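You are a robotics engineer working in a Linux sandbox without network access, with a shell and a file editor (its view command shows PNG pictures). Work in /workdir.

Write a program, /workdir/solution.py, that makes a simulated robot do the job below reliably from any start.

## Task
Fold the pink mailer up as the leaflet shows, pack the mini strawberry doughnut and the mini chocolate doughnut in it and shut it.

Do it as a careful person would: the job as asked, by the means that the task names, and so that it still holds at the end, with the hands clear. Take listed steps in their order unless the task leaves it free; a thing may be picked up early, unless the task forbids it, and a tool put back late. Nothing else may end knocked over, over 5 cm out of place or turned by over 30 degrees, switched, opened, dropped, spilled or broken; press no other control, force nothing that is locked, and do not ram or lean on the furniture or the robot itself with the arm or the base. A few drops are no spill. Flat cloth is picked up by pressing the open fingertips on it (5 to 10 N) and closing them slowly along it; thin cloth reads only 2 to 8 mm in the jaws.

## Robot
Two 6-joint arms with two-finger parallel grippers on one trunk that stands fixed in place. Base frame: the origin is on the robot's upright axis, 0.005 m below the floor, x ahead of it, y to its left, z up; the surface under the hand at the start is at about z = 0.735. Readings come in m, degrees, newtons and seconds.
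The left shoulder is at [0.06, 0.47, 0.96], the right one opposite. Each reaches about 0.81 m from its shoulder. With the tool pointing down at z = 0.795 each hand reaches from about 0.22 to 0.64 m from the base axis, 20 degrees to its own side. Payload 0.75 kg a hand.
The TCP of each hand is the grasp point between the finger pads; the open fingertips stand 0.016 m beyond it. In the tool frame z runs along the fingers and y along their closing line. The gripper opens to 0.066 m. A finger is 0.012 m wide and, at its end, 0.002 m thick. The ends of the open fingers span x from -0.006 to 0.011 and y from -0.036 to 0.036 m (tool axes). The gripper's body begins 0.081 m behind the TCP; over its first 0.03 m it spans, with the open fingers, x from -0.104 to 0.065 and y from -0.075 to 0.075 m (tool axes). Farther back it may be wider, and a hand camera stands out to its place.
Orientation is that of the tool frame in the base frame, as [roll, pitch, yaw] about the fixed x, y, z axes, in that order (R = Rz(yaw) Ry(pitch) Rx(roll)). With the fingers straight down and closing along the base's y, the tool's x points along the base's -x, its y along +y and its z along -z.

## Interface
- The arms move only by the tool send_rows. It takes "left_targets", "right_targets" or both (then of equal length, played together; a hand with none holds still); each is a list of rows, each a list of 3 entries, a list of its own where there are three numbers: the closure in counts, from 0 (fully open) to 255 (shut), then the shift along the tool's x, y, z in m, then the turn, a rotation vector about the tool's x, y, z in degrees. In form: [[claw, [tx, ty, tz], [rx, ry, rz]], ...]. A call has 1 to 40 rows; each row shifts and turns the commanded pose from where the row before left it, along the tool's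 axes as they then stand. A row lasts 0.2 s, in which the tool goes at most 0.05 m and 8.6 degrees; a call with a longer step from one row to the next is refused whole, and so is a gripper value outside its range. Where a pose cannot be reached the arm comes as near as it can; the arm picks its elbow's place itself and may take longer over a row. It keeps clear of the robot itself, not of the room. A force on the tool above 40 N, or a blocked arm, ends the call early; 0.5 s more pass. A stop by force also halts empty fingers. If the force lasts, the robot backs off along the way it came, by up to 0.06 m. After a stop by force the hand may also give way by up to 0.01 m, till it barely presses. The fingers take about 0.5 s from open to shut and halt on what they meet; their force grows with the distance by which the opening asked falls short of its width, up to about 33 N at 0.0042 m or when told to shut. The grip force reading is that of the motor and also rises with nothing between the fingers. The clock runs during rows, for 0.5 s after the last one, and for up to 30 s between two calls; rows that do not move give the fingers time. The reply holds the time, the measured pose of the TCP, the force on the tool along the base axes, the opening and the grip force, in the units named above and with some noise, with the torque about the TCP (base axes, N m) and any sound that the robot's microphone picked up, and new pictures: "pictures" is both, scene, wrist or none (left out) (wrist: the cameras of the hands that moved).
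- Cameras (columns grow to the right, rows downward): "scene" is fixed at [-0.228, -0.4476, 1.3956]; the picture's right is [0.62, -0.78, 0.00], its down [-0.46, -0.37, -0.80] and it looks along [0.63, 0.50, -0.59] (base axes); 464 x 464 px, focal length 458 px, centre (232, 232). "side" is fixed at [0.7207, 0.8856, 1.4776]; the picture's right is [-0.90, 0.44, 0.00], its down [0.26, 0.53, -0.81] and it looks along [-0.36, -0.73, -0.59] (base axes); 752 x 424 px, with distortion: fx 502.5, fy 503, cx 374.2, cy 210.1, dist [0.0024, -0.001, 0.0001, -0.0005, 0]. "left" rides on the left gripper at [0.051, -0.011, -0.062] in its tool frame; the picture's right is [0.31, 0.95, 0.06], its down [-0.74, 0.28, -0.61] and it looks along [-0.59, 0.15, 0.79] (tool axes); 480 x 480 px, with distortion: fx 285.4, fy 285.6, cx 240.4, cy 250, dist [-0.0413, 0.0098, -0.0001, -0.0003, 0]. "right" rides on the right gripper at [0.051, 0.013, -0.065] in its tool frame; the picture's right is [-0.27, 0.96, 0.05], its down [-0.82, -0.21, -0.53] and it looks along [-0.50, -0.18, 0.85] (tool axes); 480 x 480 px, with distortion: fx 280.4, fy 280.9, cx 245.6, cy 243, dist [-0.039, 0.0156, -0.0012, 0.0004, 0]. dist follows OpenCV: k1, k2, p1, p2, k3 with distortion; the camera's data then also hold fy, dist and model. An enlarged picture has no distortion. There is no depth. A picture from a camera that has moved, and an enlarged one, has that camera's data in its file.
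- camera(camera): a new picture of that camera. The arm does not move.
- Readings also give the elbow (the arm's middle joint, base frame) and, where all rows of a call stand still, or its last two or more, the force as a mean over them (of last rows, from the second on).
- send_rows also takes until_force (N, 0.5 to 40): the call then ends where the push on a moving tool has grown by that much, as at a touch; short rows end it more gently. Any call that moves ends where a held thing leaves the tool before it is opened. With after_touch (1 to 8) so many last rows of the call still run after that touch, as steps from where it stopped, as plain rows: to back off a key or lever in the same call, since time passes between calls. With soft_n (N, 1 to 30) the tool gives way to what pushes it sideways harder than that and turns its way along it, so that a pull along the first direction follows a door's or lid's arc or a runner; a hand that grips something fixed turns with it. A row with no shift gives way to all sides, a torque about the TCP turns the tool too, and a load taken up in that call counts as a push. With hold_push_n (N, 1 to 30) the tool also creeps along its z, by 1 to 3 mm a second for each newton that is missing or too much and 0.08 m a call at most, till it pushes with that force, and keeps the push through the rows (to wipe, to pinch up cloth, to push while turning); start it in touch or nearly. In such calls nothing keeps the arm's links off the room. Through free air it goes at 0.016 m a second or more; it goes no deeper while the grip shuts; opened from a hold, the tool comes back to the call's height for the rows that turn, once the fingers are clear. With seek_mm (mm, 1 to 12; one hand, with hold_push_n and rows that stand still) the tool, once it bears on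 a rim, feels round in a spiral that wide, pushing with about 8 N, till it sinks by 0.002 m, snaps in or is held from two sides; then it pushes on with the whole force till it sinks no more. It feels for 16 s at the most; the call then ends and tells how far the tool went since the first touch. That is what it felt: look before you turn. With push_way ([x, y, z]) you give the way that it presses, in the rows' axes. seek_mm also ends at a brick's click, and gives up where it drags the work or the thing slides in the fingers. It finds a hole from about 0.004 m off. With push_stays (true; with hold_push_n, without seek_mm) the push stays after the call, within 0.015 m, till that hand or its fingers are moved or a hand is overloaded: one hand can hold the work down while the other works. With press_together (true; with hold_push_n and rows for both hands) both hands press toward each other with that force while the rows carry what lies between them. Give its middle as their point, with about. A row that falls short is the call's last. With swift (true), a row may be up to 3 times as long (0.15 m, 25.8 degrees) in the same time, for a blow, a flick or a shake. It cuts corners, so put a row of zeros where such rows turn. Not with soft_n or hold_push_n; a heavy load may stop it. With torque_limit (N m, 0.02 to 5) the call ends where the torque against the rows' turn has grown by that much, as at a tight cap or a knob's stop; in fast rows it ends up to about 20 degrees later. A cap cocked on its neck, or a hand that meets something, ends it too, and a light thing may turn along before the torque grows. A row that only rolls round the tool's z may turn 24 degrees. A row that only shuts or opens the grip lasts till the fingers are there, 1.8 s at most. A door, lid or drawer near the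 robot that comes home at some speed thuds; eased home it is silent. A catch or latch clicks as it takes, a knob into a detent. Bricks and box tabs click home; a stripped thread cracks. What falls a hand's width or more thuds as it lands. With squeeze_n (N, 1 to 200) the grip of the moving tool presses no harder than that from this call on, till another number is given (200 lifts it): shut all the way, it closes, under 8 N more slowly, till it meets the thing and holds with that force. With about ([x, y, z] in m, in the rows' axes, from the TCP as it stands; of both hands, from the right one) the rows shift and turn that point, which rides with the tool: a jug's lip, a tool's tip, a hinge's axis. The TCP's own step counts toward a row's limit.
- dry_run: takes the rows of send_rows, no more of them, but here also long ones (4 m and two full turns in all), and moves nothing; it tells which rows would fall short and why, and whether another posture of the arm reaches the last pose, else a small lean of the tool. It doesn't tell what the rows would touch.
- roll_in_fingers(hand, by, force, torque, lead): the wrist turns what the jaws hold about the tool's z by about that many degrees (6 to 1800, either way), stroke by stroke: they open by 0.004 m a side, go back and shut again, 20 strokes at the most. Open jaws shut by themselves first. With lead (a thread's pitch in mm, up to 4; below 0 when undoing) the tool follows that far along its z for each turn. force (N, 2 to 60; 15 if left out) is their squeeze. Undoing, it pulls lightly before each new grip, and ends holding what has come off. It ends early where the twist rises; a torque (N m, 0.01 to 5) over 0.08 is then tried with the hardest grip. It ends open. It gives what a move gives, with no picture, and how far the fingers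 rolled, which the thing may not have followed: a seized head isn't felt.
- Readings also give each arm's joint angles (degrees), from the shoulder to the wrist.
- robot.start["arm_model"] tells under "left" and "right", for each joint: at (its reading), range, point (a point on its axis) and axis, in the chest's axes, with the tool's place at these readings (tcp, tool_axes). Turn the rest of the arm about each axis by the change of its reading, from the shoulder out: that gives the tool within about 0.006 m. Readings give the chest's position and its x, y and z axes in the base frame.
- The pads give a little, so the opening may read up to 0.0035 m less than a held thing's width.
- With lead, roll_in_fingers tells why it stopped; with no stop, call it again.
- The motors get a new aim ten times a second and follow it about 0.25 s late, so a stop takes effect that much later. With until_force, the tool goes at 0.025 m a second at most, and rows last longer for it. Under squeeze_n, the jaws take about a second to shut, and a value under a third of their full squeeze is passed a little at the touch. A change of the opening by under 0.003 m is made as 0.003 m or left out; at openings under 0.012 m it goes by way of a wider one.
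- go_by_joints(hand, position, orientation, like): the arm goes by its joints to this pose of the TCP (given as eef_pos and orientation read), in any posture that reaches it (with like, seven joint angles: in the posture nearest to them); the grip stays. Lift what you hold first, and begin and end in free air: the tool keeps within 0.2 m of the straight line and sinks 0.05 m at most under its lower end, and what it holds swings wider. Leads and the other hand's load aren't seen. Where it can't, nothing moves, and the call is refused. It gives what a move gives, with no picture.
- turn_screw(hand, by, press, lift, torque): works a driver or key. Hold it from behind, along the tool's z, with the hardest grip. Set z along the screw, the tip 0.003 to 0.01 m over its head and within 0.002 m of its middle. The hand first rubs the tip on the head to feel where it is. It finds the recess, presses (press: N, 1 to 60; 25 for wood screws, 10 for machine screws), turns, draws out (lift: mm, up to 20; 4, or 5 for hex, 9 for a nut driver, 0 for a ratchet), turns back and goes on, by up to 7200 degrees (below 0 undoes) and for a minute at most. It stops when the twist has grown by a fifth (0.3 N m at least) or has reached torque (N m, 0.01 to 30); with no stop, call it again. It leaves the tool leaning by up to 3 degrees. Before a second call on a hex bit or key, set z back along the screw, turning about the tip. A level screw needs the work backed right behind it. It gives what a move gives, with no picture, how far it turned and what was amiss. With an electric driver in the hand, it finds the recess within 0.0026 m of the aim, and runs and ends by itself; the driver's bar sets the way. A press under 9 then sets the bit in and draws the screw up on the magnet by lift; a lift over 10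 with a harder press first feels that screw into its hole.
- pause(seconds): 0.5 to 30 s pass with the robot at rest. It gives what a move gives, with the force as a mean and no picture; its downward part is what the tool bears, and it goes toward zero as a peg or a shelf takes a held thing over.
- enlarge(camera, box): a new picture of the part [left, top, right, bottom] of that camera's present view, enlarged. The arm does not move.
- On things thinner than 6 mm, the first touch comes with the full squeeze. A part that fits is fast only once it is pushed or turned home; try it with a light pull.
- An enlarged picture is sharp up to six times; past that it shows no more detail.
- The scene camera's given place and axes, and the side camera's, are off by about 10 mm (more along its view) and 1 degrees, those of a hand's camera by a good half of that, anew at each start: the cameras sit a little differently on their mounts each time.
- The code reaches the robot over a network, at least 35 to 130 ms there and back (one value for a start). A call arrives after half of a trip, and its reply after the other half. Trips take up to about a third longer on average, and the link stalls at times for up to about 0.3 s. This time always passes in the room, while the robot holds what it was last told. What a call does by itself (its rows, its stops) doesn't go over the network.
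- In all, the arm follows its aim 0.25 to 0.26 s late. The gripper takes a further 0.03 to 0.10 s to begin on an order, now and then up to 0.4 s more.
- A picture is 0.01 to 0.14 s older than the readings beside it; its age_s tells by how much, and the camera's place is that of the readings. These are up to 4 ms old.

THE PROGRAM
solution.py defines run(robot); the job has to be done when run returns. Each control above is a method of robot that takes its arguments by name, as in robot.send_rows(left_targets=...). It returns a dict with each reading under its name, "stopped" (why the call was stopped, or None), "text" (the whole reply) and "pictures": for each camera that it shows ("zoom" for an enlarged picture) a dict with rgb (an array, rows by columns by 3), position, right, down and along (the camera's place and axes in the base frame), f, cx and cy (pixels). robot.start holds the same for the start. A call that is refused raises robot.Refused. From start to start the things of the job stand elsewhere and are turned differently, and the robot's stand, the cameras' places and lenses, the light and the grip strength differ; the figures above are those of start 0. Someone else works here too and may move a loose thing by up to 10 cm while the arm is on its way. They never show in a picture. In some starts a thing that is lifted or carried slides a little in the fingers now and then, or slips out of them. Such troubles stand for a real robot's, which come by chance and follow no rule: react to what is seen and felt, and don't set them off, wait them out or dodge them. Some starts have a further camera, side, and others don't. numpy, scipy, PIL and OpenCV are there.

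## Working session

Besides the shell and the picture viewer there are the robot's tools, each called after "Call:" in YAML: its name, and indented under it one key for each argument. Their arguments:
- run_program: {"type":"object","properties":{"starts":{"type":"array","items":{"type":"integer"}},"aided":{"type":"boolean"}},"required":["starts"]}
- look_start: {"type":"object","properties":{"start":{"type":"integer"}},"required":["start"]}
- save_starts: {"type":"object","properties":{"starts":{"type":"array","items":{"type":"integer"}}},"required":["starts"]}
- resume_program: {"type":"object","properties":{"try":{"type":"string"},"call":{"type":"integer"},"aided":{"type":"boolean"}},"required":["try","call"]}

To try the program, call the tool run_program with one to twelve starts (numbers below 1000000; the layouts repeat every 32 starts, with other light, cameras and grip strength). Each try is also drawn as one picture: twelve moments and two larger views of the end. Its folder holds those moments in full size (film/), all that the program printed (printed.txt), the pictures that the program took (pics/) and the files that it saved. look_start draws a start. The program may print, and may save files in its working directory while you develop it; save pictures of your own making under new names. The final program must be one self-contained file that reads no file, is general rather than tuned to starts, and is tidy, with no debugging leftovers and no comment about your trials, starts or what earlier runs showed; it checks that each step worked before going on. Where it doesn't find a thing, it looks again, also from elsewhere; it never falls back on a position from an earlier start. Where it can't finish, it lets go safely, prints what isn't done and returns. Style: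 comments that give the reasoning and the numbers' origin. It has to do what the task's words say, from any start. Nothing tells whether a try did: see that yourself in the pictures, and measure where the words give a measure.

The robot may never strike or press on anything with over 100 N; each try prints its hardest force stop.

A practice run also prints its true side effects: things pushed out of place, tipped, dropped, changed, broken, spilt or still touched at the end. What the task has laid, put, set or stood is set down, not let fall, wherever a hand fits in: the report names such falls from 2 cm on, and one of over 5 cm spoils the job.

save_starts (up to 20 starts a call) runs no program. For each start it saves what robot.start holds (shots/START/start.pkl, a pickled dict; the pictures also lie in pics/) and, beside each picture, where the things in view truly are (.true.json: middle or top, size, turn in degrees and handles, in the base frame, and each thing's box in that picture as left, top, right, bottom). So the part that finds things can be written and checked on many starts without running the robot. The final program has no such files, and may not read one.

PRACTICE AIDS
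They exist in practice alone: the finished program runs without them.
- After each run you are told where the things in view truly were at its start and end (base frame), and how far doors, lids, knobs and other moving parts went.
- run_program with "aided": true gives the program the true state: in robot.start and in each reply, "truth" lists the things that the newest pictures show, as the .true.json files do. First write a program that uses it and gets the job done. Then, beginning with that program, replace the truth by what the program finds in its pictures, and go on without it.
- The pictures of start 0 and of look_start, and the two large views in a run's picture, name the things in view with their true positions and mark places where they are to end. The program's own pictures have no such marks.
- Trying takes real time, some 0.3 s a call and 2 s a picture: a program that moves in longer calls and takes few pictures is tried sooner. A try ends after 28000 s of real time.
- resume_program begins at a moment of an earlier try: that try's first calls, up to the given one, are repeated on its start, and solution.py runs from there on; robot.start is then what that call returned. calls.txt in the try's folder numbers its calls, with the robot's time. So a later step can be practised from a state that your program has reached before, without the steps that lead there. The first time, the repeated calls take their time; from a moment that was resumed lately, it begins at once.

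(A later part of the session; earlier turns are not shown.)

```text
truly, at the end (base frame, m): pink mailer middle [0.369, -0.049, 0.722], turned -87.0 degrees; mini strawberry doughnut middle [0.367, -0.013, 0.737], turned -175.0 degrees; pink mailer inside top [0.373, -0.049, 0.723], turned -87.0 degrees; mini chocolate doughnut middle [0.369, -0.086, 0.737], turned -89.0 degrees; pink mailer left wall top middle [0.365, 0.041, 0.792], turned to 94.8 degrees (shut 90.0, open 0.0); pink mailer right wall top middle [0.374, -0.139, 0.792], turned to 94.7 degrees (shut 90.0, open 0.0); pink mailer left outer wall middle [0.365, 0.045, 0.757], turned to 89.6 degrees (shut 90.0, open 0.0); pink mailer right outer wall middle [0.374, -0.142, 0.757], turned to 89.6 degrees (shut 90.0, open 0.0); pink mailer left lid wing middle [0.368, 0.028, 0.765], turned to 101.1 degrees (shut 90.0, open 0.0); pink mailer right lid wing middle [0.376, -0.127, 0.765], turned to 97.0 degrees (shut 90.0, open 0.0); pink mailer right front ear middle [0.347, -0.14, 0.756], turned to 89.4 degrees (shut 90.0, open 0.0); pink mailer left inner wall middle [0.365, 0.037, 0.757], turned to 84.6 degrees (shut 90.0, open 0.0); pink mailer left front ear middle [0.338, 0.04, 0.756], turned to 89.4 degrees (shut 90.0, open 0.0); pink mailer right inner wall middle [0.374, -0.135, 0.757], turned to 84.7 degrees (shut 90.0, open 0.0); pink mailer left back ear middle [0.391, 0.043, 0.755], turned to 89.4 degrees (shut 90.0, open 0.0); pink mailer lid middle [0.37, -0.049, 0.79], turned to 91.5 degrees (shut 90.0, open 0.0)
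truly, parts that move: pink mailer right back ear turns from 90 (shut) to 0 (open) degrees: 0 at the start, -3.3 to 156.7 on the way, 89.4 at the end; pink mailer right lid wing turns from 90 (shut) to 0 (open) degrees: 0 at the start, -15.9 to 165.7 on the way, 97 at the end; pink mailer right wall top turns from 90 (shut) to 0 (open) degrees: -0 at the start, -0 to 99.6 on the way, 94.7 at the end; pink mailer right inner wall turns from 90 (shut) to 0 (open) degrees: -0 at the start, -0 to 105.8 on the way, 84.7 at the end; pink mailer right outer wall turns from 90 (shut) to 0 (open) degrees: -0 at the start, -0 to 90.5 on the way, 89.6 at the end; pink mailer left front ear turns from 90 (shut) to 0 (open) degrees: -0 at the start, -2.4 to 166.5 on the way, 89.4 at the end; pink mailer back wall turns from 90 (shut) to 0 (open) degrees: -0 at the start, -0 to 137.2 on the way, 91.1 at the end; pink mailer lid turns from 90 (shut) to 0 (open) degrees: -0 at the start, -3 to 91.5 on the way, 91.5 at the end

start 158: the program ran to its end; ended at 1452 s after 700 calls; force stops 0; side effects: none; picture: runs/075_start158/film.png
truly, at the start (base frame, m): pink mailer middle [0.295, -0.091, 0.731], turned -101.0 degrees; mini strawberry doughnut middle [0.453, -0.433, 0.744], turned -7.0 degrees; pink mailer inside top [0.299, -0.092, 0.733], turned -101.0 degrees; mini chocolate doughnut middle [0.488, 0.095, 0.744], turned 79.0 degrees; pink mailer left outer wall middle [0.32, 0.035, 0.731], turned to -0.0 degrees (shut 90.0, open 0.0); pink mailer left back ear middle [0.397, 0.001, 0.731], turned to 0.0 degrees (shut 90.0, open 0.0); pink mailer left wall top middle [0.328, 0.073, 0.731], turned to -0.0 degrees (shut 90.0, open 0.0);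 pink mailer left inner wall middle [0.335, 0.111, 0.731], turned to -0.0 degrees (shut 90.0, open 0.0); pink mailer left front ear middle [0.237, 0.033, 0.731], turned to -0.0 degrees (shut 90.0, open 0.0); pink mailer left lid wing middle [0.476, -0.017, 0.731], turned to 0.0 degrees (shut 90.0, open 0.0); pink mailer back wall middle [0.377, -0.108, 0.731], turned to -0.0 degrees (shut 90.0, open 0.0); pink mailer front wall middle [0.214, -0.075, 0.731], turned to -0.0 degrees (shut 90.0, open 0.0); pink mailer lid middle [0.456, -0.123, 0.731], turned to -0.0 degrees (shut 90.0, open 0.0); pink mailer right lid wing middle [0.434, -0.229, 0.731], turned to 0.0 degrees (shut 90.0, open 0.0); pink mailer right back ear middle [0.353, -0.216, 0.731], turned to 0.0 degrees (shut 90.0, open 0.0); pink mailer right inner wall middle [0.255, -0.293, 0.731], turned to -0.0 degrees (shut 90.0, open 0.0)
truly, at the end (base frame, m): pink mailer middle [0.359, -0.033, 0.732], turned -90.0 degrees; mini strawberry doughnut middle [0.361, -0.072, 0.747], turned -2.0 degrees; pink mailer inside top [0.363, -0.033, 0.733], turned -90.0 degrees; mini chocolate doughnut middle [0.357, 0.006, 0.747], turned 92.0 degrees; pink mailer left wall top middle [0.359, 0.057, 0.802], turned to 94.7 degrees (shut 90.0, open 0.0); pink mailer right wall top middle [0.359, -0.123, 0.802], turned to 94.8 degrees (shut 90.0, open 0.0); pink mailer left outer wall middle [0.359, 0.06, 0.767], turned to 89.6 degrees (shut 90.0, open 0.0); pink mailer right outer wall middle [0.359, -0.127, 0.767], turned to 89.6 degrees (shut 90.0, open 0.0); pink mailer left lid wing middle [0.362, 0.044, 0.775], turned to 101.1 degrees (shut 90.0, open 0.0); pink mailer right lid wing middle [0.362, -0.11,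 0.775], turned to 100.3 degrees (shut 90.0, open 0.0); pink mailer left front ear middle [0.332, 0.057, 0.766], turned to 89.4 degrees (shut 90.0, open 0.0); pink mailer left inner wall middle [0.359, 0.053, 0.767], turned to 84.7 degrees (shut 90.0, open 0.0); pink mailer right inner wall middle [0.359, -0.119, 0.767], turned to 84.6 degrees (shut 90.0, open 0.0); pink mailer right front ear middle [0.332, -0.123, 0.766], turned to 89.4 degrees (shut 90.0, open 0.0); pink mailer right back ear middle [0.385, -0.123, 0.765], turned to 89.4 degrees (shut 90.0, open 0.0); pink mailer left back ear middle [0.385, 0.057, 0.765], turned to 89.4 degrees (shut 90.0, open 0.0)
truly, parts that move: pink mailer left outer wall turns from 90 (shut) to 0 (open) degrees: -0 at the start, -0 to 90.4 on the way, 89.6 at the end; pink mailer left back ear turns from 90 (shut) to 0 (open) degrees: 0 at the start, -2.9 to 155.7 on the way, 89.4 at the end; pink mailer left wall top turns from 90 (shut) to 0 (open) degrees: -0 at the start, -0 to 99.8 on the way, 94.7 at the end; pink mailer left inner wall turns from 90 (shut) to 0 (open) degrees: -0 at the start, -0 to 103.6 on the way, 84.7 at the end; pink mailer left front ear turns from 90 (shut) to 0 (open) degrees: -0 at the start, -1 to 156.7 on the way, 89.4 at the end; pink mailer left lid wing turns from 90 (shut) to 0 (open) degrees: 0 at the start, -14.5 to 172 on the way, 101.1 at the end; pink mailer back wall turns from 90 (shut) to 0 (open) degrees: -0 at the start, -0 to 136.9 on the way, 91.1 at the end; pink mailer front wall turns from 90 (shut) to 0 (open) degrees: -0 at the start, -0 to 135 on the way, 89.3 at the end
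```

```bash
cd /workdir; dev/lg 075 150 | sed -n '/SAVED box/,$p' | cut -c1-220 | head -150; grep -h PRINT runs/075_*/log.txt | head -30
```

```text
SAVED box 640
nut [590 -132] [590 -132 81]
under [0 0]
 picked#651 e[-1 -2 -2] w50.0
nut [570 -140] [572 -142 81]
nut [263 389] [264 389 117]
under [-2 0]
 picked#678 e[-1 -1 -0] w50.4
pack#682 0.92 (369.2 -34.3 1.0) front=91 Lo=83 Lt=87
pack#684 0.85 (369.4 -34.2 1.0) 
 in#685 e[0 -2 -0] w50.4
pack#692 0.89 (368.2 -35.3 1.4) 
inside [0 35] true
nut [572 -142] [573 -142 78]
under [-2 0]
 picked#708 e[-2 -2 -2] w50.8
nut [570 -140] [570 -137 78]
nut [570 -137] [570 -137 78]
under [-2 -1]
 picked#735 e[-2 -1 -2] w50.4
nut [570 -140] [570 -140 78]
nut [570 -140] [570 -140 78]
under [-2 0]
 picked#762 e[-2 -2 -2] w50.4
nut [570 -140] [569 -138 75]
nut [569 -138] [569 -138 75]
under [-2 0]
 picked#789 e[-2 -2 -2] w50.4
nut [570 -140] [569 -143 75]
nut [569 -143] [569 -143 75]
under [-2 0]
 picked#816 e[-1 -2 -2] w50.4
nut [570 -140] [572 -138 72]
nut [572 -138] [572 -138 72]
under [-2 0]
 picked#843 e[-2 -1 -2] w50.8
nut [570 -140] [571 -140 69]
nut [571 -140] [571 -140 69]
under [-3 -1]
 picked#870 e[-1 -0 -2] w51.5
nut [570 -140] [572 -138 72]
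nut [572 -138] [573 -137 66]
under [-3 -1]
 picked#897 e[-0 -1 1] w51.8
nut [570 -140] [570 -142 69]
nut [570 -142] [570 -142 69]
under [-2 0]
 picked#924 e[-2 -2 -2] w50.4
nut [570 -140] [573 -138 63]
nut [573 -138] [572 -139 66]
under [-2 0]
 picked#951 e[-0 -2 1] w51.1
nut [570 -140] [570 -140 66]
nut [570 -140] [570 -140 66]
under [-2 0]
 picked#978 e[-1 -3 -0] w50.4
nut [570 -140] [567 -141 63]
nut [567 -141] [567 -141 63]
under [-2 0]
 picked#1005 e[-2 -1 -2] w51.1
nut [570 -140] [572 -140 63]
nut [572 -140] [572 -140 63]
under [-2 0]
 picked#1032 e[-3 -1 -2] w50.4
nut [570 -140] [570 -139 63]
nut [570 -139] [570 -139 60]
under [-1 -1]
 picked#1059 e[-1 -0 -2] w51.1
nut [570 -140] [571 -142 60]
pack_doughnuts:2083 < exp:2323 Trouble('it is not so that both doughnuts are in the box')
PRINT Trying again: a doughnut has been moved
PRINT Trying again: a doughnut has been moved
PRINT Trying again: a doughnut has been moved
PRINT Trying again: a doughnut has been moved
```

```bash
cd /workdir; cat src/h_plan.py; cat runs/075_start150/printed.txt | tail -5 | cut -c1-300
```

```text
# ---------------------------------------------------------------- the order of the work

WORK_X = (354, 360, 366)  # from here on the hands clear the robot's plate, by how the arms err
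# The hands' farthest points toward the leaflet, in the mailer's frame, when the walls are worked from the left.
ELBOW_ROOM = np.array([(221, 146, 70), (270, 275, 140), (229, 276, 101), (230, 368, 160), (197, 400, 125),
                       (163, -380, 156), (166, -271, 55), (168, -334, 125)], float)
NEAR_PLATE = scoop("front", 10), scoop("front", 30), wall_grip("front", 68)
BLANK_DISTANCE = cv2.distanceTransform(np.pad(CHART < 0, 100, constant_values=1).astype(np.uint8), cv2.DIST_L2, 5)


def near_blank(points, places, gap):
    """Whether points are that near the flat blank at any of the places."""
    return np.any([sample(BLANK_DISTANCE, frame_at(place).inverse()(points)[:, 1::-1] + 400, outside=1e3) < gap
                   for place in places], axis=0)


def widened(test, points):
    """The test for points that may be 9 mm off, as a doughnut is when it has been put down."""
    return np.any([test(points + 9 * way) for way in (X, -X, Y, -Y)], axis=0)


class Plan(Job):
    """Chooses where to work, and goes through the steps, each until it is seen to be done."""

    def __init__(self, robot):
        super().__init__(robot)
        self.packed = []

    def achieve(self, what, done, act, *arguments, creases=(), tries=3):
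        """Acts until done(). After a mishap the creases worked on are measured anew, with those of the lid."""
        for _ in range(tries):
            if done():
                return
            try:
                act(*arguments)
            except Trouble as trouble:
                print("Trying again:", trouble)
                self.let_go()
                self.see(*[name for name in PANELS if name in ("back", "lid", "flap", *creases)])
        if not done():
            raise Trouble("it is not so that " + what)

    def fold(self, name, least, act, *arguments):
        self.achieve(f"the crease {name} is folded", lambda: self.mailer.angles[name] > least, act, *arguments,
                     creases=[name])

    def let_go(self):
        """Frees the hands, last the one that holds the work down; a doughnut is first lowered, off the walls."""
        for arm in sorted(self.at_work, key=lambda arm: np.linalg.norm(arm.now.force)):
            hand = self.hands(arm.side)[0]
            holds, arm.loaded = arm.loaded and hand.width() > 40, False
            if holds:
                _, v, z = hand.pose().p
                if z > 70:
                    strayed = arm.side * (self.place[1] - self.mailer.place[1])
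                    hand.move_to_first([(-15, max(v, BESIDE_BOX, BESIDE_BOX + strayed), OVER_WALL)], pace=15)
                hand.shift((6 - hand.pose().p[2]) * Z, pace=5)
            self.withdraw(hand, np.clip(hand.width() + 10, 25, OPEN) if hand.width() > 0.8 else None)

    # ------------------------------------------------------------ making room

    def get_bearings(self):
        for stations in (SURVEY, SURVEY, WIDER_SURVEY + SURVEY):
            try:
                self.doughnuts = self.find_doughnuts(2, self.find_and_calibrate(stations))
                return
            except Trouble as trouble:
                print("Looking again:", trouble)
        raise Trouble("the things of the job are not found")

    def choose_place(self):
        """Keeps the hands off leaflet and plate, and moves the blank and the doughnuts no more than that needs."""
        def cost(choice):
            self.place, self.side = choice
            room = leaflet_gap(self.rig.leaflet, frame_at(self.place)(ELBOW_ROOM * (1, self.side, 1))).min()
            parking = sum(min(self.parking(d, self.in_the_way)[1], default=1000) for d in self.doughnuts)
            hand = Hand(self.rig, self.rig.arms[self.side], lambda: frame_at(self.place), self.side)
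            cramped = sum(not hand.can(way.moved(-spare * X), True) for way in NEAR_PLATE for spare in (-4, 0, 3))
            brink = self.rig.on_table(self.place[:3] + [215 * Y, -215 * Y]).min()
            return (40 * max(20 - room, 0) + 80 * cramped + 5 * max(45 - brink, 0)
                    + parking + abs(self.place[1] - y) + self.place[1]**2 / 60)

        _, y, z, _ = self.mailer.place
        places = [vec(*xy, z, 0) for xy in product(WORK_X, range(-45, 46, 15))]
        self.place, self.side = min(product(places, (1, -1)), key=cost)

    def flat_place(self):
        """The work place, drawn back as far as the flat lid needs to stay off the leaflet."""
        place = self.place.copy()
        place[0] = np.clip(self.mailer.place[0], 260, 310)
        while place[0] > 230 and leaflet_gap(self.rig.leaflet, frame_at(place)(EDGE_POINT)).min() < 15:
            place[0] -= 5
        return place

    def lies_at(self, place, slack):
        return bool(np.all(np.abs(self.mailer.place - place) < slack * vec(8, 20, 1, 3)))

    def in_the_way(self, points):
        """Whether a doughnut there would be met by the blank or a low hand: their swept areas, widened by 35 mm."""
        def within(place, u_to, v_from, v_to):
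            u, v, _ = frame_at(place).inverse()(points).T
            return (u < u_to) & (self.side * v > v_from) & (self.side * v < v_to)

        met = within(self.place, 65, -420, 420) | within(self.place, 122, -348, 348) | within(self.place, 208, 40, 262)
        if self.mailer.angles["back"] < 25:
            flat = self.flat_place()
            met |= near_blank(points, [flat], 35) | within(flat, 170, 0, 312)
        return met

    def parking(self, doughnut, blocked):
        """The free spots of the table and their costs: the way there, and more if far out or needed later."""
        spots = table_grid((440, 0, doughnut.p[2]), (180, 520), 10).reshape(-1, 3)
        far = np.linalg.norm((spots - self.nearer_arm(doughnut.p).shoulder)[:, :2], axis=1)
        free = (self.rig.on_table(spots) > 45) & (leaflet_gap(self.rig.leaflet, spots) > 42)
        free &= ~widened(blocked, spots) & (far < 700)
        for other in self.doughnuts:
            free &= (np.linalg.norm(spots - other.p, axis=1) > 100) | (other is doughnut)
        cost = np.linalg.norm(spots - doughnut.p, axis=1) + 2 * np.maximum(far - 570, 0)
        return spots[free], (cost + 300 * widened(self.in_the_way, spots))[free]

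    def look_again(self, index):
        """Takes a doughnut off the list and gives it as it lies now; it may have been moved."""
        doughnut = self.look_at_doughnut(self.doughnuts.pop(index).p)
        if not doughnut:
            raise Trouble("a doughnut is not where it was")
        return doughnut

    def one_is_lost(self):
        return len(self.doughnuts) + len(self.packed) != 2

    def move_doughnut(self, doughnut, spots, costs):
        self.put_aside(doughnut, spots[np.argsort(costs)[:60]])
        self.doughnuts.append(self.look_again(-1))
        self.watch(self.nearer_arm(self.doughnuts[-1].p))

    def clear_the_way(self, blocked):
        def troublesome():
            return [i for i, doughnut in enumerate(self.doughnuts) if blocked(doughnut.p[None])[0]]

        def move_one():
            if self.one_is_lost():
                self.doughnuts = self.find_doughnuts(2)
            else:
                doughnut = self.look_again(troublesome()[0])
                self.move_doughnut(doughnut, *self.parking(doughnut, blocked))

        self.achieve("the doughnuts are out of the way", lambda: not (self.one_is_lost() or troublesome()),
                     move_one, tries=9)

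    def set_out(self):
        def slide():
            sweep = np.linspace(self.mailer.place, flat, 8)
            self.clear_the_way(lambda points: near_blank(points, sweep, 35))
            self.see_unmoved()
            self.slide_to(flat)

        self.see()
        self.choose_place()
        flat = self.flat_place()
        self.achieve("the blank lies square before the robot", lambda: self.lies_at(flat, 2), slide, tries=5)
        if self.sightings < 12:  # the blank lay too far from one arm to calibrate it for the folding
            self.get_bearings()
            self.place[2] = self.mailer.place[2]
        self.clear_the_way(self.in_the_way)
        self.see()

    # ------------------------------------------------------------ the leaflet's steps

    def has_strayed(self):
        """Whether the box lies so far from the work place that a hand may not reach."""
        return abs(self.mailer.place[1]) > 62 or not self.lies_at(self.place, 2)

    def fetch_back(self):
        """Drags the box by its front wall; if it lies askew, by the end that is farther from the robot's plate."""
        if self.has_strayed():
            yaw = self.mailer.place[3]
            hand = self.box_hand() if abs(yaw) < 12 else self.hands(-1 if yaw > 0 else 1)[0]
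            self.hold_front(-hand.arm.side)
            self.withdraw(hand, 30)
            self.see()

    def raise_walls(self):
        def fold_wall(wall, slack):
            self.achieve("the blank is at the work place",
                         lambda: self.mailer.angles["back"] > 43 and self.lies_at(self.place, slack),
                         self.bring_to, self.place, self.side, 101, tries=4)
            self.fold_wall(wall, self.side, 137)

        self.fold("front", 66, fold_wall, "front", 1)
        self.fold("back", 58, fold_wall, "back", 2)

    def fold_ears(self):
        for side, wall in product((self.side, -self.side), ("back", "front")):
            self.fold((wall + " ear", side), 80, self.fold_ear, wall, side, 156)

    def roll_sides(self):
        angles = self.mailer.angles
        for side in (-self.side, self.side):
            self.achieve("a side wall is locked",
                         lambda: angles["outer", side] > 72 and angles["top", side] + angles["inner", side] > 160,
                         self.roll_side, side, creases=[(name, side) for name in ("outer", "top", "inner")])

    def finish_box(self):
        def step():
            nonlocal seated
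            if self.mailer.angles["back"] <= 84:
                seated = False
                self.square_up(self.side, next(pushes, 13))
            else:
                self.fetch_back()
                self.seat_tabs(self.side)
                seated = True

        pushes, seated = iter((7, 10)), False
        self.achieve("the box is square", lambda: seated and self.mailer.angles["back"] > 84, step, tries=6)

    def pack_doughnuts(self):
        """The two lie 37 mm off the middle: a finger fits between them, and beyond 52 they are under the wings."""
        def taken():
            return [self.mailer.frame().inverse()(doughnut.p)[1] for doughnut in self.packed]

        def astray():
            return [v for v in taken() if abs(v) > 52 or (abs(v) < 25 and self.doughnuts)]

        def pack_one():
            if self.one_is_lost():
                self.packed = self.look_inside()
                self.doughnuts = self.find_doughnuts(2 - len(self.packed))
            elif self.has_strayed():
                self.fetch_back()
                self.packed = self.look_inside()
            elif astray():
                self.shove(astray()[0], np.copysign(40, astray()[0]))
                self.packed = self.look_inside()
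            else:
                bring(self.look_again(0))

        def bring(doughnut):
            side = self.nearer_arm(doughnut.p).side
            if self.pack(doughnut, np.copysign(37, -taken()[0] if self.packed else side)):
                self.packed = self.look_inside()
            else:
                spots, _ = self.parking(doughnut, lambda points: np.linalg.norm(points - self.place[:3], axis=1) < 210)
                handy = self.mailer.frame()((60, 270 * side, 0))
                self.move_doughnut(doughnut, spots, np.linalg.norm(spots - handy, axis=1))

        self.achieve("both doughnuts are in the box", lambda: len(self.packed) == 2 and not astray(),
                     pack_one, tries=16)

    def fold_lid_edges(self):
        """The flap comes first, while flat wings leave the hand room. Wings under 89 degrees hit the side walls."""
        self.fold("flap", 58, self.fold_flap, self.side)
        for side in (self.side, -self.side):
            self.fold(("wing", side), 89, self.fold_wing, side, 166)

    def close(self):
        def tuck():
            if angles["lid"] > UPRIGHT_LID and not self.flap_is_in():
                self.fold_flap(self.side)
                self.fold_lid_edges()
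            self.let_go()
            self.see()
            self.fetch_back()
            self.shut_lid(self.side)

        angles = self.mailer.angles
        self.fold("lid", 78, tuck)


def run(robot):
    plan = Plan(robot)
    steps = [("finding the things", plan.get_bearings), ("making room", plan.set_out),
             ("raising the walls", plan.raise_walls), ("folding the ears", plan.fold_ears),
             ("rolling the side walls", plan.roll_sides), ("squaring the box", plan.finish_box),
             ("packing the doughnuts", plan.pack_doughnuts), ("folding flap and wings", plan.fold_lid_edges),
             ("shutting the lid", plan.close)]
    try:
        while steps:
            steps[0][1]()
            del steps[0]
    except Trouble as trouble:
        print(f"Stopped: {trouble}. Not done: {', '.join(name for name, _ in steps)}.")
        with suppress(Trouble):
            plan.let_go()
```

```bash
cd /workdir; cat src/g_job.py
```

```text
# ---------------------------------------------------------------- the job
# Every move is written for the mailer's left side: "near" is the hand on that side, "far" the other.

UPRIGHT_LID = 12  # leaning more, the lid gives way under the hand that is to fold its flap in
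# A doughnut is brought this far from the box's middle, and lifted so high that it passes the
# side wall even when it has slid down to the fingertips, 22 mm lower than it is taken.
BESIDE_BOX, OVER_WALL = 190, 108
WALL_SENSE = {"back": 1, "front": -1}
# Spots (u, v) of the floor and hand orientations for holding it down; the leaning ones clear the robot's plate.
HOLDS = ((-20, -30, aim(90, 55, -90)), (-20, -10, aim(90, 75, -90, -20)), (-20, -10, aim(115, 80, -90, -22)),
         (-10, 10, aim(65, 85, -90, -22)), (-20, -35, aim(70, 45, -90)))


def wall_grip(wall, angle, press=2.0):
    """A grip on a wall from the side, over its flat ear, with the hand 28 degrees up in the wall's plane."""
    sense, fold = WALL_SENSE[wall], crease(wall, angle)
    return To(fold((sense * (FLOOR_U + 58), 76.5 + 2.5 * sense, CARD / 2)),
              fold.r @ aim(-90 - 28 * sense, 0, -90 * sense), 0, -press * Z)


def scoop(wall, angle, v=88, z=0):
    """The lower finger of the open hand under a wall; the hand rolls with the wall as far as the table lets it."""
    sense, fold = WALL_SENSE[wall], crease(wall, angle)
    azimuth = -90 if wall == "back" else np.interp(angle, (0, 30, 68), (-117, -115, -90))
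    r = aim(azimuth, np.interp(angle, (0, 45, 90), (28, 20, 22)), sense * (0.65 * angle - 90))
    return To(fold((sense * (FLOOR_U + 55), v, z)), r, OPEN, fold.r @ Z * min(angle / 8, 2.6), sense)


def over_ear(wall):
    return To((WALL_SENSE[wall] * 80, 150, 70), aim(-90, 85, -90), 30, finger=1)


def floor_hold(far, wall):
    """Where the shut fingertips press the floor while a wall is raised."""
    for u, v, r in HOLDS if wall == "back" else [(0, -10, aim(90, 70, -90))]:
        way = To(vec(u, v, CARD + 5 * abs(r[2, 0]) + 1.5 * abs(r[2, 1])), r, 0)
        if all(far.can(way.moved(z * Z)) for z in range(-8, 91, 14)):
            return way
    raise Trouble("there is no room to hold the blank down")


def sliding_track(hand, places):
    """Waypoints on one spot of the blank, on the hand's own side, as the blank goes through the places."""
    turns = aim(-70, 75, -90), aim(-75, 55, -90), aim(-90, 85, -90, -22), aim(-110, 70, -90, -22)
    for (u, v), r in product(((20, 190), (20, 130), (80, 110), (165, 105)), turns):
        spot = Pose((u, hand.arm.side * v, CARD + 1))
        track = [To(hand.from_base(frame_at(place) * spot).p, r, 0) for place in places]
        if all(hand.can(way) and hand.can(way.back(90)) for way in track):
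            return track
    raise Trouble("the blank is out of reach")


def fits_round(hand, way):
    """Whether the open hand can come down round a doughnut to this waypoint."""
    way = way._replace(width=OPEN)
    return all(hand.can(way.moved(z * Z)) for z in (0, 66)) and all(hand.gap(way.moved(z * Z)) > 6 for z in (18, 66))


def lid_pose(back, lid):
    return crease("back", back) * crease("lid", lid)


class Job(Bench):

    def grip(self, hand, way, what):
        """Shuts the jaws on the card; they read 1.7 mm or more on it and 0 beside it."""
        hand.move(way, dwell=0.8)
        if hand.width() < 0.8:
            raise Trouble(f"the grip on the {what} missed")

    def slide_to(self, place):
        """Slides the flat blank over the table under two fingertips, far enough apart to turn it."""
        start = self.mailer.place
        places = np.linspace(start, place, 2 + int(np.abs(place - start) @ (1, 1, 0, 2.5) / 6))
        hands = [self.hand_at(arm, vec(0, 0, place[2])) for arm in self.rig.arms.values()]
        tracks = [sliding_track(hand, places) for hand in hands]
        for hand, (first, *_) in zip(hands, tracks):
            self.approach(hand, first.moved(70 * Z))
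            hand.move(first.moved(12 * Z), pace=15)
            hand.move(first, To(force=-5 * Z), pace=3)
        self.rig.play({hand.arm: hand.path(track, pace=30) for hand, track in zip(hands, tracks)})
        self.note('slid', *hands)
        self.mailer.place = place.copy()
        for hand in hands:
            hand.shift(20 * Z)
        for hand in hands:
            self.withdraw(hand)
        self.see()

    # ------------------------------------------------------------ front and back wall

    def hold_floor(self, far, wall):
        way = floor_hold(far, wall)
        self.approach(far, way.moved(85 * Z))
        far.move(way.moved(15 * Z), pace=15)
        far.move(way, To(force=-14 * Z), pace=3)
        self.see_unmoved()

    def lift_ear(self, near, wall, push):
        """Presses a pad on the ear's edge and takes it up by friction; it springs back to about 20 degrees."""
        start, edge = over_ear(wall), vec(WALL_SENSE[wall] * 80, EAR_END, 0)
        bite, arc = edge - 2 * Y, [crease((wall + " ear", 1), angle) for angle in range(7, 64, 7)]
        self.approach(near, start)
        near.move(start._replace(p=edge + (0, 8, 8)))
        near.move(To(edge + 5 * Y, force=-2 * Z, finger=1), To(edge + Y, finger=1),
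                  To(bite, force=(0, -push, -2), finger=1), To(), To(),
                  *[To(fold(bite), force=fold.r @ Y * -push, finger=1) for fold in arc], pace=12)
        near.shift((0, 25, 12))
        self.withdraw(near)

    def scoop_wall(self, wall, side):
        """Raises a flat wall: a finger slides under its lifted ear, takes the wall up, and the jaws shut on it."""
        near, far = self.hands(side)
        ear = wall + " ear", side
        self.hold_floor(far, wall)
        for push in (5, 6.5, 8):
            if self.mailer.angles[ear] < 12:
                self.lift_ear(near, wall, push)
                self.mailer.angles[ear] = 18
                self.see(ear)
        if self.mailer.angles[ear] < 12:
            raise Trouble(f"the {wall} wall's ear does not come up")
        self.approach(near, scoop(wall, 0, 145, 40).back(70), flipped=True)
        near.move(scoop(wall, 0, 145, 15), pace=15)
        near.move(scoop(wall, 0, 142, 6), scoop(wall, 0, 93, 2.5), *[scoop(wall, a) for a in (10, 20, 30)], pace=4.5)
        grip, top = wall_grip(wall, 68), scoop(wall, 68)
        near.move(scoop(wall, 45), scoop(wall, 58), *[top._replace(p=grip.p, r=grip.r, width=w) for w in (OPEN, 8)])
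        self.mailer.angles.update({wall: 68, ear: 0})
        self.grip(near, grip, wall + " wall")
        self.note('gripped', near, far)
        far.shift(20 * Z)
        self.withdraw(far)
        self.note('free', near)

    def take_wall(self, wall, side):
        """Ends with the near hand gripping the wall."""
        near, angle = self.hands(side)[0], self.mailer.angles[wall]
        if angle < 25:
            self.scoop_wall(wall, side)
        else:
            grip = wall_grip(wall, max(angle, 50))
            self.approach(near, grip.back(110, 60), flipped=True)
            near.move(grip.back(0, 60))
            self.grip(near, grip, wall + " wall")
        return near

    def turn_wall(self, near, wall, angle, press=2.0, dwell=0.0):
        start, self.mailer.angles[wall] = max(self.mailer.angles[wall], 50), angle
        near.move(*[wall_grip(wall, a, p) for a, p in np.linspace((start, 2), (angle, press), 9)[1:]], dwell=dwell)

    def bring_to(self, place, side, peak):
        """Raises the back wall and drags the blank by it.

        The wall is left at about 50 degrees: steeper, the lid is in the hand's way at the front wall,
        and below 40 its weight tips the blank over.
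        """
        near = self.take_wall("back", side)
        self.turn_wall(near, "back", peak)
        self.note('up', near)
        for self.mailer.place in np.linspace(self.mailer.place, place, 4)[1:]:
            near.move(wall_grip("back", peak))
        self.note('dragged', near)
        self.turn_wall(near, "back", 54, press=0)
        self.note('down', near)
        self.withdraw(near, 40)
        self.see("back")

    def fold_wall(self, wall, side, peak):
        """A crease keeps a little over half of its fold, and more the longer it is held."""
        near = self.take_wall(wall, side)
        self.turn_wall(near, wall, peak, dwell=6)
        self.note('peak', near)
        self.turn_wall(near, wall, 80 if wall == "front" else 64, press=0)
        self.note('down', near)
        self.withdraw(near, 40)
        self.see(wall)

    # ------------------------------------------------------------ ears and side walls

    def hold_front(self, side, across=False):
        """The far hand sets the front wall upright, brings the box back to its place by it and presses it down.

        It grips at its own end of the wall, lying lower once the lid stands upright, or `across` at the other.
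        """
        def grip(angle):
            return To(crease("front", angle)((-FLOOR_U - height, v, CARD / 2)), aim(90, dip, 0, lean), 0)

        angles = self.mailer.angles
        beside = (58, -44, 44, -1) if angles["back"] > 84 else (52, -48, 55, 2)
        height, v, dip, lean = (54, 60, 62, 2) if across else beside
        near, far = self.hands(side)
        if far.arm in self.at_work:
            return
        if near.arm in self.at_work:
            self.withdraw(near, 40)
            self.see()
        way = grip(angles["front"])
        self.approach(far, way.back(110, 36))
        angles["front"] = 90 if max(angles["outer", 1], angles["outer", -1]) > 45 else 88
        upright = grip(angles["front"])
        far.move(way.back(0, 36), upright.back(0, 24), pace=12)
        self.grip(far, upright, "front wall")
        self.mailer.place = self.place.copy()
        far.move(upright, To(force=-10 * Z), pace=3)
        self.see_unmoved()

    def push_round(self, near, pusher, peak):
        """Folds a standing ear or wing with the shut fingertips; pusher(angle, push) gives their pose."""
        near.move(pusher(0, 0), *[pusher(angle, 1) for angle in np.linspace(10, peak, 13)], pace=6, dwell=5)
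        self.note('round', near)
        near.move(*[pusher(angle, push) for angle, push in np.linspace((peak, 1), (90, 0), 5)])
        self.withdraw(near)

    def fold_ear(self, wall, side, peak):
        def pusher(angle, push, reach=35, gap=0):
            fold = crease(wall, self.mailer.angles[wall]) * crease((wall + " ear", 1), angle)
            return To(fold((sense * (FLOOR_U + 14), EAR_V + reach, -tip_radius(angle) - gap)),
                      aim(-90 + sense * max(5 + angle / 10, -13 * sense), 38, -90 * sense), 0, fold.r @ Z * 1.6 * push)

        near, sense = self.hands(side)[0], WALL_SENSE[wall]
        self.hold_front(side)
        outside = pusher(0, 0, 70, 12)
        self.approach(near, outside.moved((0, 70, 70)), flipped=True)
        near.move(outside, pusher(0, 0, 50, 10), pusher(0, 0, 35, 8), pace=15)
        self.mailer.angles[wall + " ear", side] = 90
        self.push_round(near, pusher, peak)
        self.see((wall + " ear", side), "back")

    def roll_side(self, side):
        """Stands a side wall up, rolls it over the ears and drives its tab into the slot."""
        def under(outer, roll, along, dip, width, push):
            top = min(0.85 * roll, 105)
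            fold = crease(("outer", 1), outer) * crease(("top", 1), top) * crease(("inner", 1), roll - top)
            return To(fold((-10, INNER_V + along, -1)), aim(-90, dip, -90, 5), width, fold.r @ Z * push, -1)

        near, far = self.hands(side)
        self.hold_front(side)
        # The holding hand tips the box by 5 degrees, so that the fingertips get under the flap's end.
        self.approach(near, To((-10, 262, 110), aim(-90, 48, -90), 0))
        near.move(To((-10, 258, 20)), pace=20)
        held = far.pose()
        tipped = Pose((0, -FLOOR_V, 6), turn(X, 5)) * Pose(FLOOR_V * Y) * held
        far.move(To(force=NO_FORCE), To(tipped.p, tipped.r), pace=3)
        near.move(To((-10, 255, 4)), To((-10, 218, 4)))
        far.move(To(held.p, held.r), To(force=-10 * Z), pace=3)
        # One finger pushes the flap up and over while the other passes above it, into the box.
        near.move(*[under(*pose) for pose in (
            (20, 10, 42, 35, 0, 0), (45, 14, 40, 25, 0, 0), (70, 16, 40, 20, 66, 1), (90, 20, 40, 20, 66, 1),
            (90, 45, 40, 25, 66, 2), (90, 70, 40, 35, 66, 2), (90, 95, 40, 45, 64, 2))])
        near.move(*[under(*pose) for pose in (
            (90, 112, 42, 55, 58, 2), (90, 130, 46, 68, 50, 2), (90, 145, 52, 82, 44, 2), (90, 156, 60, 92, 38, 2))],
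                  pace=4)
        self.note('rolled', near)
        # The double wall is pinched at its foot; tilting the pinch shears the inner wall down into the slot.
        near.move(To((-10, 95, 12), aim(-90, 92, -90, 5), 34, NO_FORCE, 1), pace=3)
        near.move(*[To((-10, 95, 13), width=width, finger=1) for width in (28, 24, 20, 16, 12, 9)], dwell=0.4)
        near.move(To(width=0), dwell=1)
        self.note('pinch', near)
        near.move(To(r=aim(-90, 104, -90, 5), force=-6 * Z), dwell=1)
        self.note('tilt', near)
        near.move(To(r=aim(-90, 92, -90, 5), width=26, force=NO_FORCE), dwell=0.6)
        near.shift(-20 * near.pose().r[:, 2])
        self.mailer.angles.update({("outer", side): 88, ("top", side): 82, ("inner", side): 99})
        self.withdraw(near)
        self.withdraw(far, 40)
        self.see(("outer", side), ("inner", side))

    def press_strip(self, side, seat=False):
        """Presses on a side wall's top with both fingertips.

        On its inner edge that seats the tab; farther out it holds the box and leaves room for the wing.
        """
        hand, r = self.hands(side)[0], aim(-90, 25, 180)
        u, v, width = (-2, 83, 46) if seat else (-14, 87, 38)
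        self.approach(hand, To((u, 150, 120), r, width))
        hand.move(To((u, v, 94)), pace=15)
        hand.move(To((u, v, 78.5)), To(force=-14 * Z), pace=3, dwell=3 * seat)
        hand.check_place()
        return hand

    def square_up(self, side, push):
        """Pushes the back wall upright, where the friction of its ears keeps it.

        At 77 degrees the ears' corners have to be forced under the side walls' tops, so
        the far hand pushes back just as hard from right across the box.
        """
        def pusher(angle, push, gap=0):
            spot = crease("back", angle)((FLOOR_U + 60, 78, -5 - gap))
            return To(spot, aim(-110, 22, -90), 0, push * vec(-1, 0, -0.1))

        def squeeze(angle, push):
            self.rig.play({near.arm: near.path([pusher(angle, push)] + 8 * [To()], 20),
                           far.arm: far.path([To(force=(push, 0, -10))], 20)})

        near, far = self.hands(side)
        self.hold_front(side, across=True)
        start = self.mailer.angles["back"]
        outside = pusher(start, 0, 8)
        self.approach(near, outside.moved((34, 85, 52)), flipped=True)
        near.move(outside, pace=15)
        near.move(pusher(start, 0), pusher(78, 1.5), pace=4)
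        for stage in ((79, push / 2), (81, push), (90, push), (90, 2)):
            squeeze(*stage)
            self.note('squared', near, far)
        self.mailer.angles["back"] = 88
        near.shift(10 * X)
        self.withdraw(near)
        self.withdraw(far, 40)
        self.see("back")

    def seat_tabs(self, side):
        """Presses both side walls' tops level."""
        near, far = self.hands(side)
        self.press_strip(side, seat=True)
        self.see_unmoved()
        self.press_strip(-side, seat=True)
        self.note('seated', near, far)
        self.mailer.angles.update({(name, s): 90 for name in ("outer", "top", "inner") for s in (1, -1)})
        for hand in (far, near):
            hand.shift(20 * Z)
            self.withdraw(hand)
        self.see()

    # ------------------------------------------------------------ doughnuts

    def grasps(self, doughnut, leans):
        """Hands and orientations for taking a doughnut by two flat sides of its pack, the best first."""
        own = self.nearer_arm(doughnut.p)
        grasps = ((self.hand_at(arm, doughnut.p),
                   turn(Z, (arm.side * doughnut.yaw + 45) % 90 + quarter + askew) @ aim(-90, 90, 90, lean))
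                  for arm, askew, lean, quarter in product((own, self.rig.arms[-own.side]), (0, 9, -9, 18, -18),
                                                           leans, (-45, 45, 135, 225)))
        return [(hand, r) for hand, r in grasps if fits_round(hand, To(4 * Z, r))]

    def pick(self, doughnut, hand, r):
        """Takes a doughnut, more lightly than the 7 N that dent it."""
        self.approach(hand, To(70 * Z, r, OPEN))
        seen = self.doughnut_under(hand, doughnut.p)
        if not seen or np.linalg.norm(seen.p - doughnut.p) > 8:
            raise Trouble("a doughnut has been moved")
        hand.move(To(4 * Z), pace=6)
        hand.move(To(width=0), dwell=2, squeeze_n=4.5)
        self.note('picked', hand)
        hand.arm.loaded = True
        self.check_held(hand)

    def check_held(self, hand):
        """The pack is 51 mm wide between its flat sides, and 65 mm or more between its corners."""
        if not 40 < hand.width() < 59:
            raise Trouble("a doughnut has been missed or has slipped")

    def set_down(self, hand):
        self.check_held(hand)
        hand.arm.loaded = False
        self.withdraw(hand, min(OPEN, hand.width() + 9))

    def carry(self, doughnut, choices):
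        """Takes a doughnut 14 mm over the table by the first of the choices (hand, grasp, goal) that has a free way."""
        for hand, r, goal in islice(choices, 8):
            lane = hand.lane(To(18 * Z, r), goal)
            if lane:
                self.pick(doughnut, hand, r)
                hand.move(lane[0], pace=5)
                hand.move(*lane[1:], pace=13)
                self.check_held(hand)
                return hand
        return None

    def put_aside(self, doughnut, spots):
        """Brings a doughnut to the first of the spots that a hand can bring it to."""
        grasps = self.grasps(doughnut, (0, 15, -15, 28, -28, 40, -40))
        choices = ((hand, r, To(hand.from_base(Pose(spot)).p + 18 * Z, turn(Z, yaw) @ r))
                   for spot, (hand, r), yaw in product(spots, grasps, (0, 30, -30, 60, -60)))
        roomy = ((hand, r, way) for hand, r, way in choices if fits_round(hand, way.moved(-14 * Z)))
        hand = self.carry(doughnut, roomy)
        if not hand:
            raise Trouble("there is no room within reach to put a doughnut aside")
        hand.shift(-14 * Z, pace=5)
        self.check_held(hand)
        tip = hand.arm.tip(hand.arm.now.q)
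        self.doughnuts.append(Doughnut(tip.p - 4 * Z, np.degrees(np.arctan2(tip.r[1, 1], tip.r[0, 1]))))
        self.set_down(hand)

    def pack(self, doughnut, v):
        """Lays a doughnut in the box, if a hand can bring it there as it lies.

        The hand leans off the lid, and toward the middle as far as its tapering fingers need.
        """
        def beside_box(hand):
            pose = hand.from_base(self.hands(hand.arm.side)[0].to_base(vec(-15, BESIDE_BOX, 18), leaning))
            return To(pose.p, pose.r)

        leaning = aim(-90, 90, 90, 15)
        hand = self.carry(doughnut, ((hand, r, beside_box(hand)) for hand, r in self.grasps(doughnut, [15])))
        if not hand:
            return False
        hand, v = self.hands(hand.arm.side)[0], hand.arm.side * v
        tilt = 0.8 * (v - np.clip(v, -24, 24))
        above = To((-1, v, OVER_WALL), aim(-90, 90 + tilt, 90, 15))
        self.see_unmoved()
        hand.move(To((-15, 140, OVER_WALL)), To((-15, 100, OVER_WALL)), above, pace=15)
        self.see_unmoved()
        hand.move(above, *[To((-1, v, CARD + 0.35 * abs(tilt) + z)) for z in (22, 14, 8, 4)], pace=15)
        self.note('in', hand)
        self.set_down(hand)
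        self.see()
        return True

    def shove(self, v, goal):
        """Pushes a doughnut that lies at v along the box's floor, with the shut fingertips.

        Next to a side wall they have to lean out, and get down no farther than to its shoulder.
        """
        hand = self.box_hand()
        v, goal = hand.arm.side * vec(v, goal)
        start = np.clip(v + np.copysign(33, v - goal), -82, 82)
        tilt, z = 0.8 * (start - np.clip(start, -56, 56)), np.interp(abs(start - v), (22, 33), (24, 18))
        self.approach(hand, To((-15, start, 115), aim(-90, 90 + tilt, 90, 15), 0))
        self.see_unmoved()
        hand.move(To((-4, start, 88)), To((-4, start, 40)), pace=10)
        hand.move(To((-4, start, z)), To((-4, goal + np.copysign(25, v - goal), z)), pace=3)
        self.withdraw(hand)
        self.see()

    # ------------------------------------------------------------ lid

    def fold_flap(self, side):
        """Turns the tuck flap by its edge so far that it comes to rest at about 70 degrees.

        Flatter, it slips out of the pinch that tucks it; steeper, it does not spring against the front wall.
        """
        def clamp(lid, flap):
            fold = lid_pose(angles["back"], lid) * crease("flap", flap)
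            return To(fold((FLAP_U + 38, 67, CARD / 2)), fold.r @ aim(-85, 0, 90), 0)

        near, angles = self.hands(side)[0], self.mailer.angles
        self.hold_front(side)
        # A folded wing leaves the finger no room to go farther than 106 degrees.
        start, peak, rest = (angles["lid"], angles["flap"]), (4, 106 if angles["wing", side] > 45 else 125), (1, 72)
        self.approach(near, clamp(*start).back(120, 36))
        near.move(clamp(*start).back(0, 36), pace=12)
        self.grip(near, clamp(*start), "tuck flap")
        if start[0] > UPRIGHT_LID:  # a lid that has been half shut is bent as far the other way to stand again
            near.move(*[clamp(lid, start[1]) for lid in np.linspace(start[0], max(-start[0], -24), 8)[1:]], dwell=5)
            start = 0, start[1]
        near.move(*[clamp(*stage) for stage in np.linspace(start, peak, 9)], dwell=5)
        self.note('flap', near)
        near.move(*[clamp(*stage) for stage in np.linspace(peak, rest, 5)[1:]])
        angles["lid"], angles["flap"] = rest
        self.withdraw(near, 20)
        self.see("flap")

    def fold_wing(self, side, peak):
        """The lid gives way to the push by up to 9 degrees, first forward and then back."""
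        def pusher(angle, push, reach=44, gap=0):
            lid = angles["lid"] + 9 * push * np.cos(np.radians(angle))
            fold = lid_pose(angles["back"], lid) * crease(("wing", 1), angle)
            return To(fold((165, WING_V + reach, -tip_radius(angle) - gap)),
                      aim(-83 + angle / 11, 17 - angle / 25, -90), 0, fold.r @ Z * 1.6 * push)

        near, angles = self.hands(side)[0], self.mailer.angles
        self.hold_front(side)
        self.approach(near, pusher(0, 0, 115, 13))
        near.move(pusher(0, 0, 70, 12), pusher(0, 0, gap=10), pace=15)
        angles["wing", side] = 95
        self.push_round(near, pusher, peak)
        self.see(("wing", side))

    def shut_lid(self, side):
        """Pinches lid and flap together from outside, leads the flap into the box and presses the lid home.

        The flap passes the front wall from 111 degrees on, and meets the edges of the wings at 115.
        The far hand keeps the box from being squeezed out of the pinch, and then looks whether the flap is in.
        """
        def pinch(lid, flap, tighter=0, push=0, gap=0):
            fold = lid_pose(angles["back"], lid)
            on_lid, on_flap = fold((FLAP_U - 33, 15, 0)), (fold * crease("flap", flap))((FLAP_U + 33, 15, 0))
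            r = (fold * crease("flap", flap / 2)).r @ aim(-90, -35)
            return To((on_lid + on_flap) / 2 + (5 + gap) * r[:, 0], r, np.linalg.norm(on_flap - on_lid) - tighter,
                      -push * Z)

        def lead(*stages, **options):
            near.move(*[pinch(*stage) for pair in zip(stages, stages[1:]) for stage in np.linspace(*pair, 7)[1:]],
                      **options)
            self.note('lead', near)

        (near, far), angles = self.hands(side), self.mailer.angles
        start, tucked = (angles["lid"], min(angles["flap"], 85), 0, 0), (64, 85, 0, 3)
        self.approach(near, pinch(*start, gap=15).moved((0, 40, 50)))
        self.see_unmoved()
        near.move(pinch(*start, gap=12), pace=15)
        for tighter in (8, 13, 18):
            if self.flap_is_in():
                break
            folded, entering = (max(start[0] - 32, 20), 115, tighter, 3), (62, 115, tighter, 3)
            self.press_strip(-side)
            near.move(pinch(*start), pace=4)
            lead(start, (folded[0] - 8, 85, 0, 2), folded, squeeze_n=10, dwell=1)
            lead(folded, entering)
            lead(entering, tucked)
            start, angles["lid"], angles["flap"] = tucked, 64 if near.in_place() else 48, 107
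            self.withdraw(far)
            self.see("lid", "flap")
        if not self.flap_is_in():
            raise Trouble("the flap does not go in")
        lead(start, (78, 45, 0, 4), (91, 30, 0, 8), dwell=6)
        angles.update(lid=91, flap=89)
        near.shift(25 * Z)
        self.withdraw(near)
        self.see("lid", "flap")

    def flap_is_in(self):
        """Behind the front wall the flap hangs within 10 degrees of straight down; before it, 30 or more off."""
        angles = self.mailer.angles
        return angles["lid"] > 56 and angles["lid"] + angles["flap"] > 160


def tip_radius(angle):
    """From the middle of the shut fingertips to a panel that has turned about them: they are 10 by 2.6 mm."""
    return 5 * abs(np.cos(np.radians(angle))) + 1.3 * np.sin(np.radians(angle))
```

```bash
cd /workdir; sed -n '700,740p' runs/075_start150/calls.txt | cut -c1-260; grep -n "picked#708" -A25 runs/075_start150/log.txt | cut -c1-260 | head -50
```

```text
700 1374.3 s camera
701 1376.8 s send_rows
702 1377.5 s go_by_joints
703 1377.6 s camera
704 1403.2 s send_rows
705 1403.9 s go_by_joints
706 1404.0 s camera
707 1407.0 s send_rows
708 1411.2 s send_rows
709 1412.6 s send_rows
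710 1413.6 s send_rows
711 1415.2 s send_rows
712 1417.0 s send_rows
713 1418.9 s send_rows
714 1421.3 s send_rows
715 1429.0 s send_rows
716 1429.7 s go_by_joints
717 1433.1 s send_rows
718 1433.9 s go_by_joints
719 1434.0 s camera
720 1436.4 s send_rows
721 1437.2 s go_by_joints
722 1437.2 s camera
723 1440.0 s send_rows
724 1440.8 s go_by_joints
725 1444.2 s send_rows
726 1445.0 s go_by_joints
727 1445.1 s camera
728 1447.5 s send_rows
729 1448.3 s go_by_joints
730 1448.3 s camera
731 1474.1 s send_rows
732 1474.9 s go_by_joints
733 1474.9 s camera
734 1478.2 s send_rows
735 1482.3 s send_rows
736 1483.7 s send_rows
737 1484.8 s send_rows
738 1486.4 s send_rows
739 1488.2 s send_rows
740 1490.2 s send_rows
94: picked#708 e[-2. -2. -2.] w50.8
95-nut [ 570. -140.] [ 570. -137.   78.]
96-nut [ 570. -137.] [ 570. -137.   78.]
97-under [-2. -1.]
98- picked#735 e[-2. -1. -2.] w50.4
99-nut [ 570. -140.] [ 570. -140.   78.]
100-nut [ 570. -140.] [ 570. -140.   78.]
101-under [-2.  0.]
102- picked#762 e[-2. -2. -2.] w50.4
103-nut [ 570. -140.] [ 569. -138.   75.]
104-nut [ 569. -138.] [ 569. -138.   75.]
105-under [-2.  0.]
106- picked#789 e[-2. -2. -2.] w50.4
107-nut [ 570. -140.] [ 569. -143.   75.]
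108-nut [ 569. -143.] [ 569. -143.   75.]
109-under [-2.  0.]
110- picked#816 e[-1. -2. -2.] w50.4
111-nut [ 570. -140.] [ 572. -138.   72.]
112-nut [ 572. -138.] [ 572. -138.   72.]
113-under [-2.  0.]
114- picked#843 e[-2. -1. -2.] w50.8
115-nut [ 570. -140.] [ 571. -140.   69.]
116-nut [ 571. -140.] [ 571. -140.   69.]
117-under [-3. -1.]
118- picked#870 e[-1. -0. -2.] w51.5
119-nut [ 570. -140.] [ 572. -138.   72.]
```

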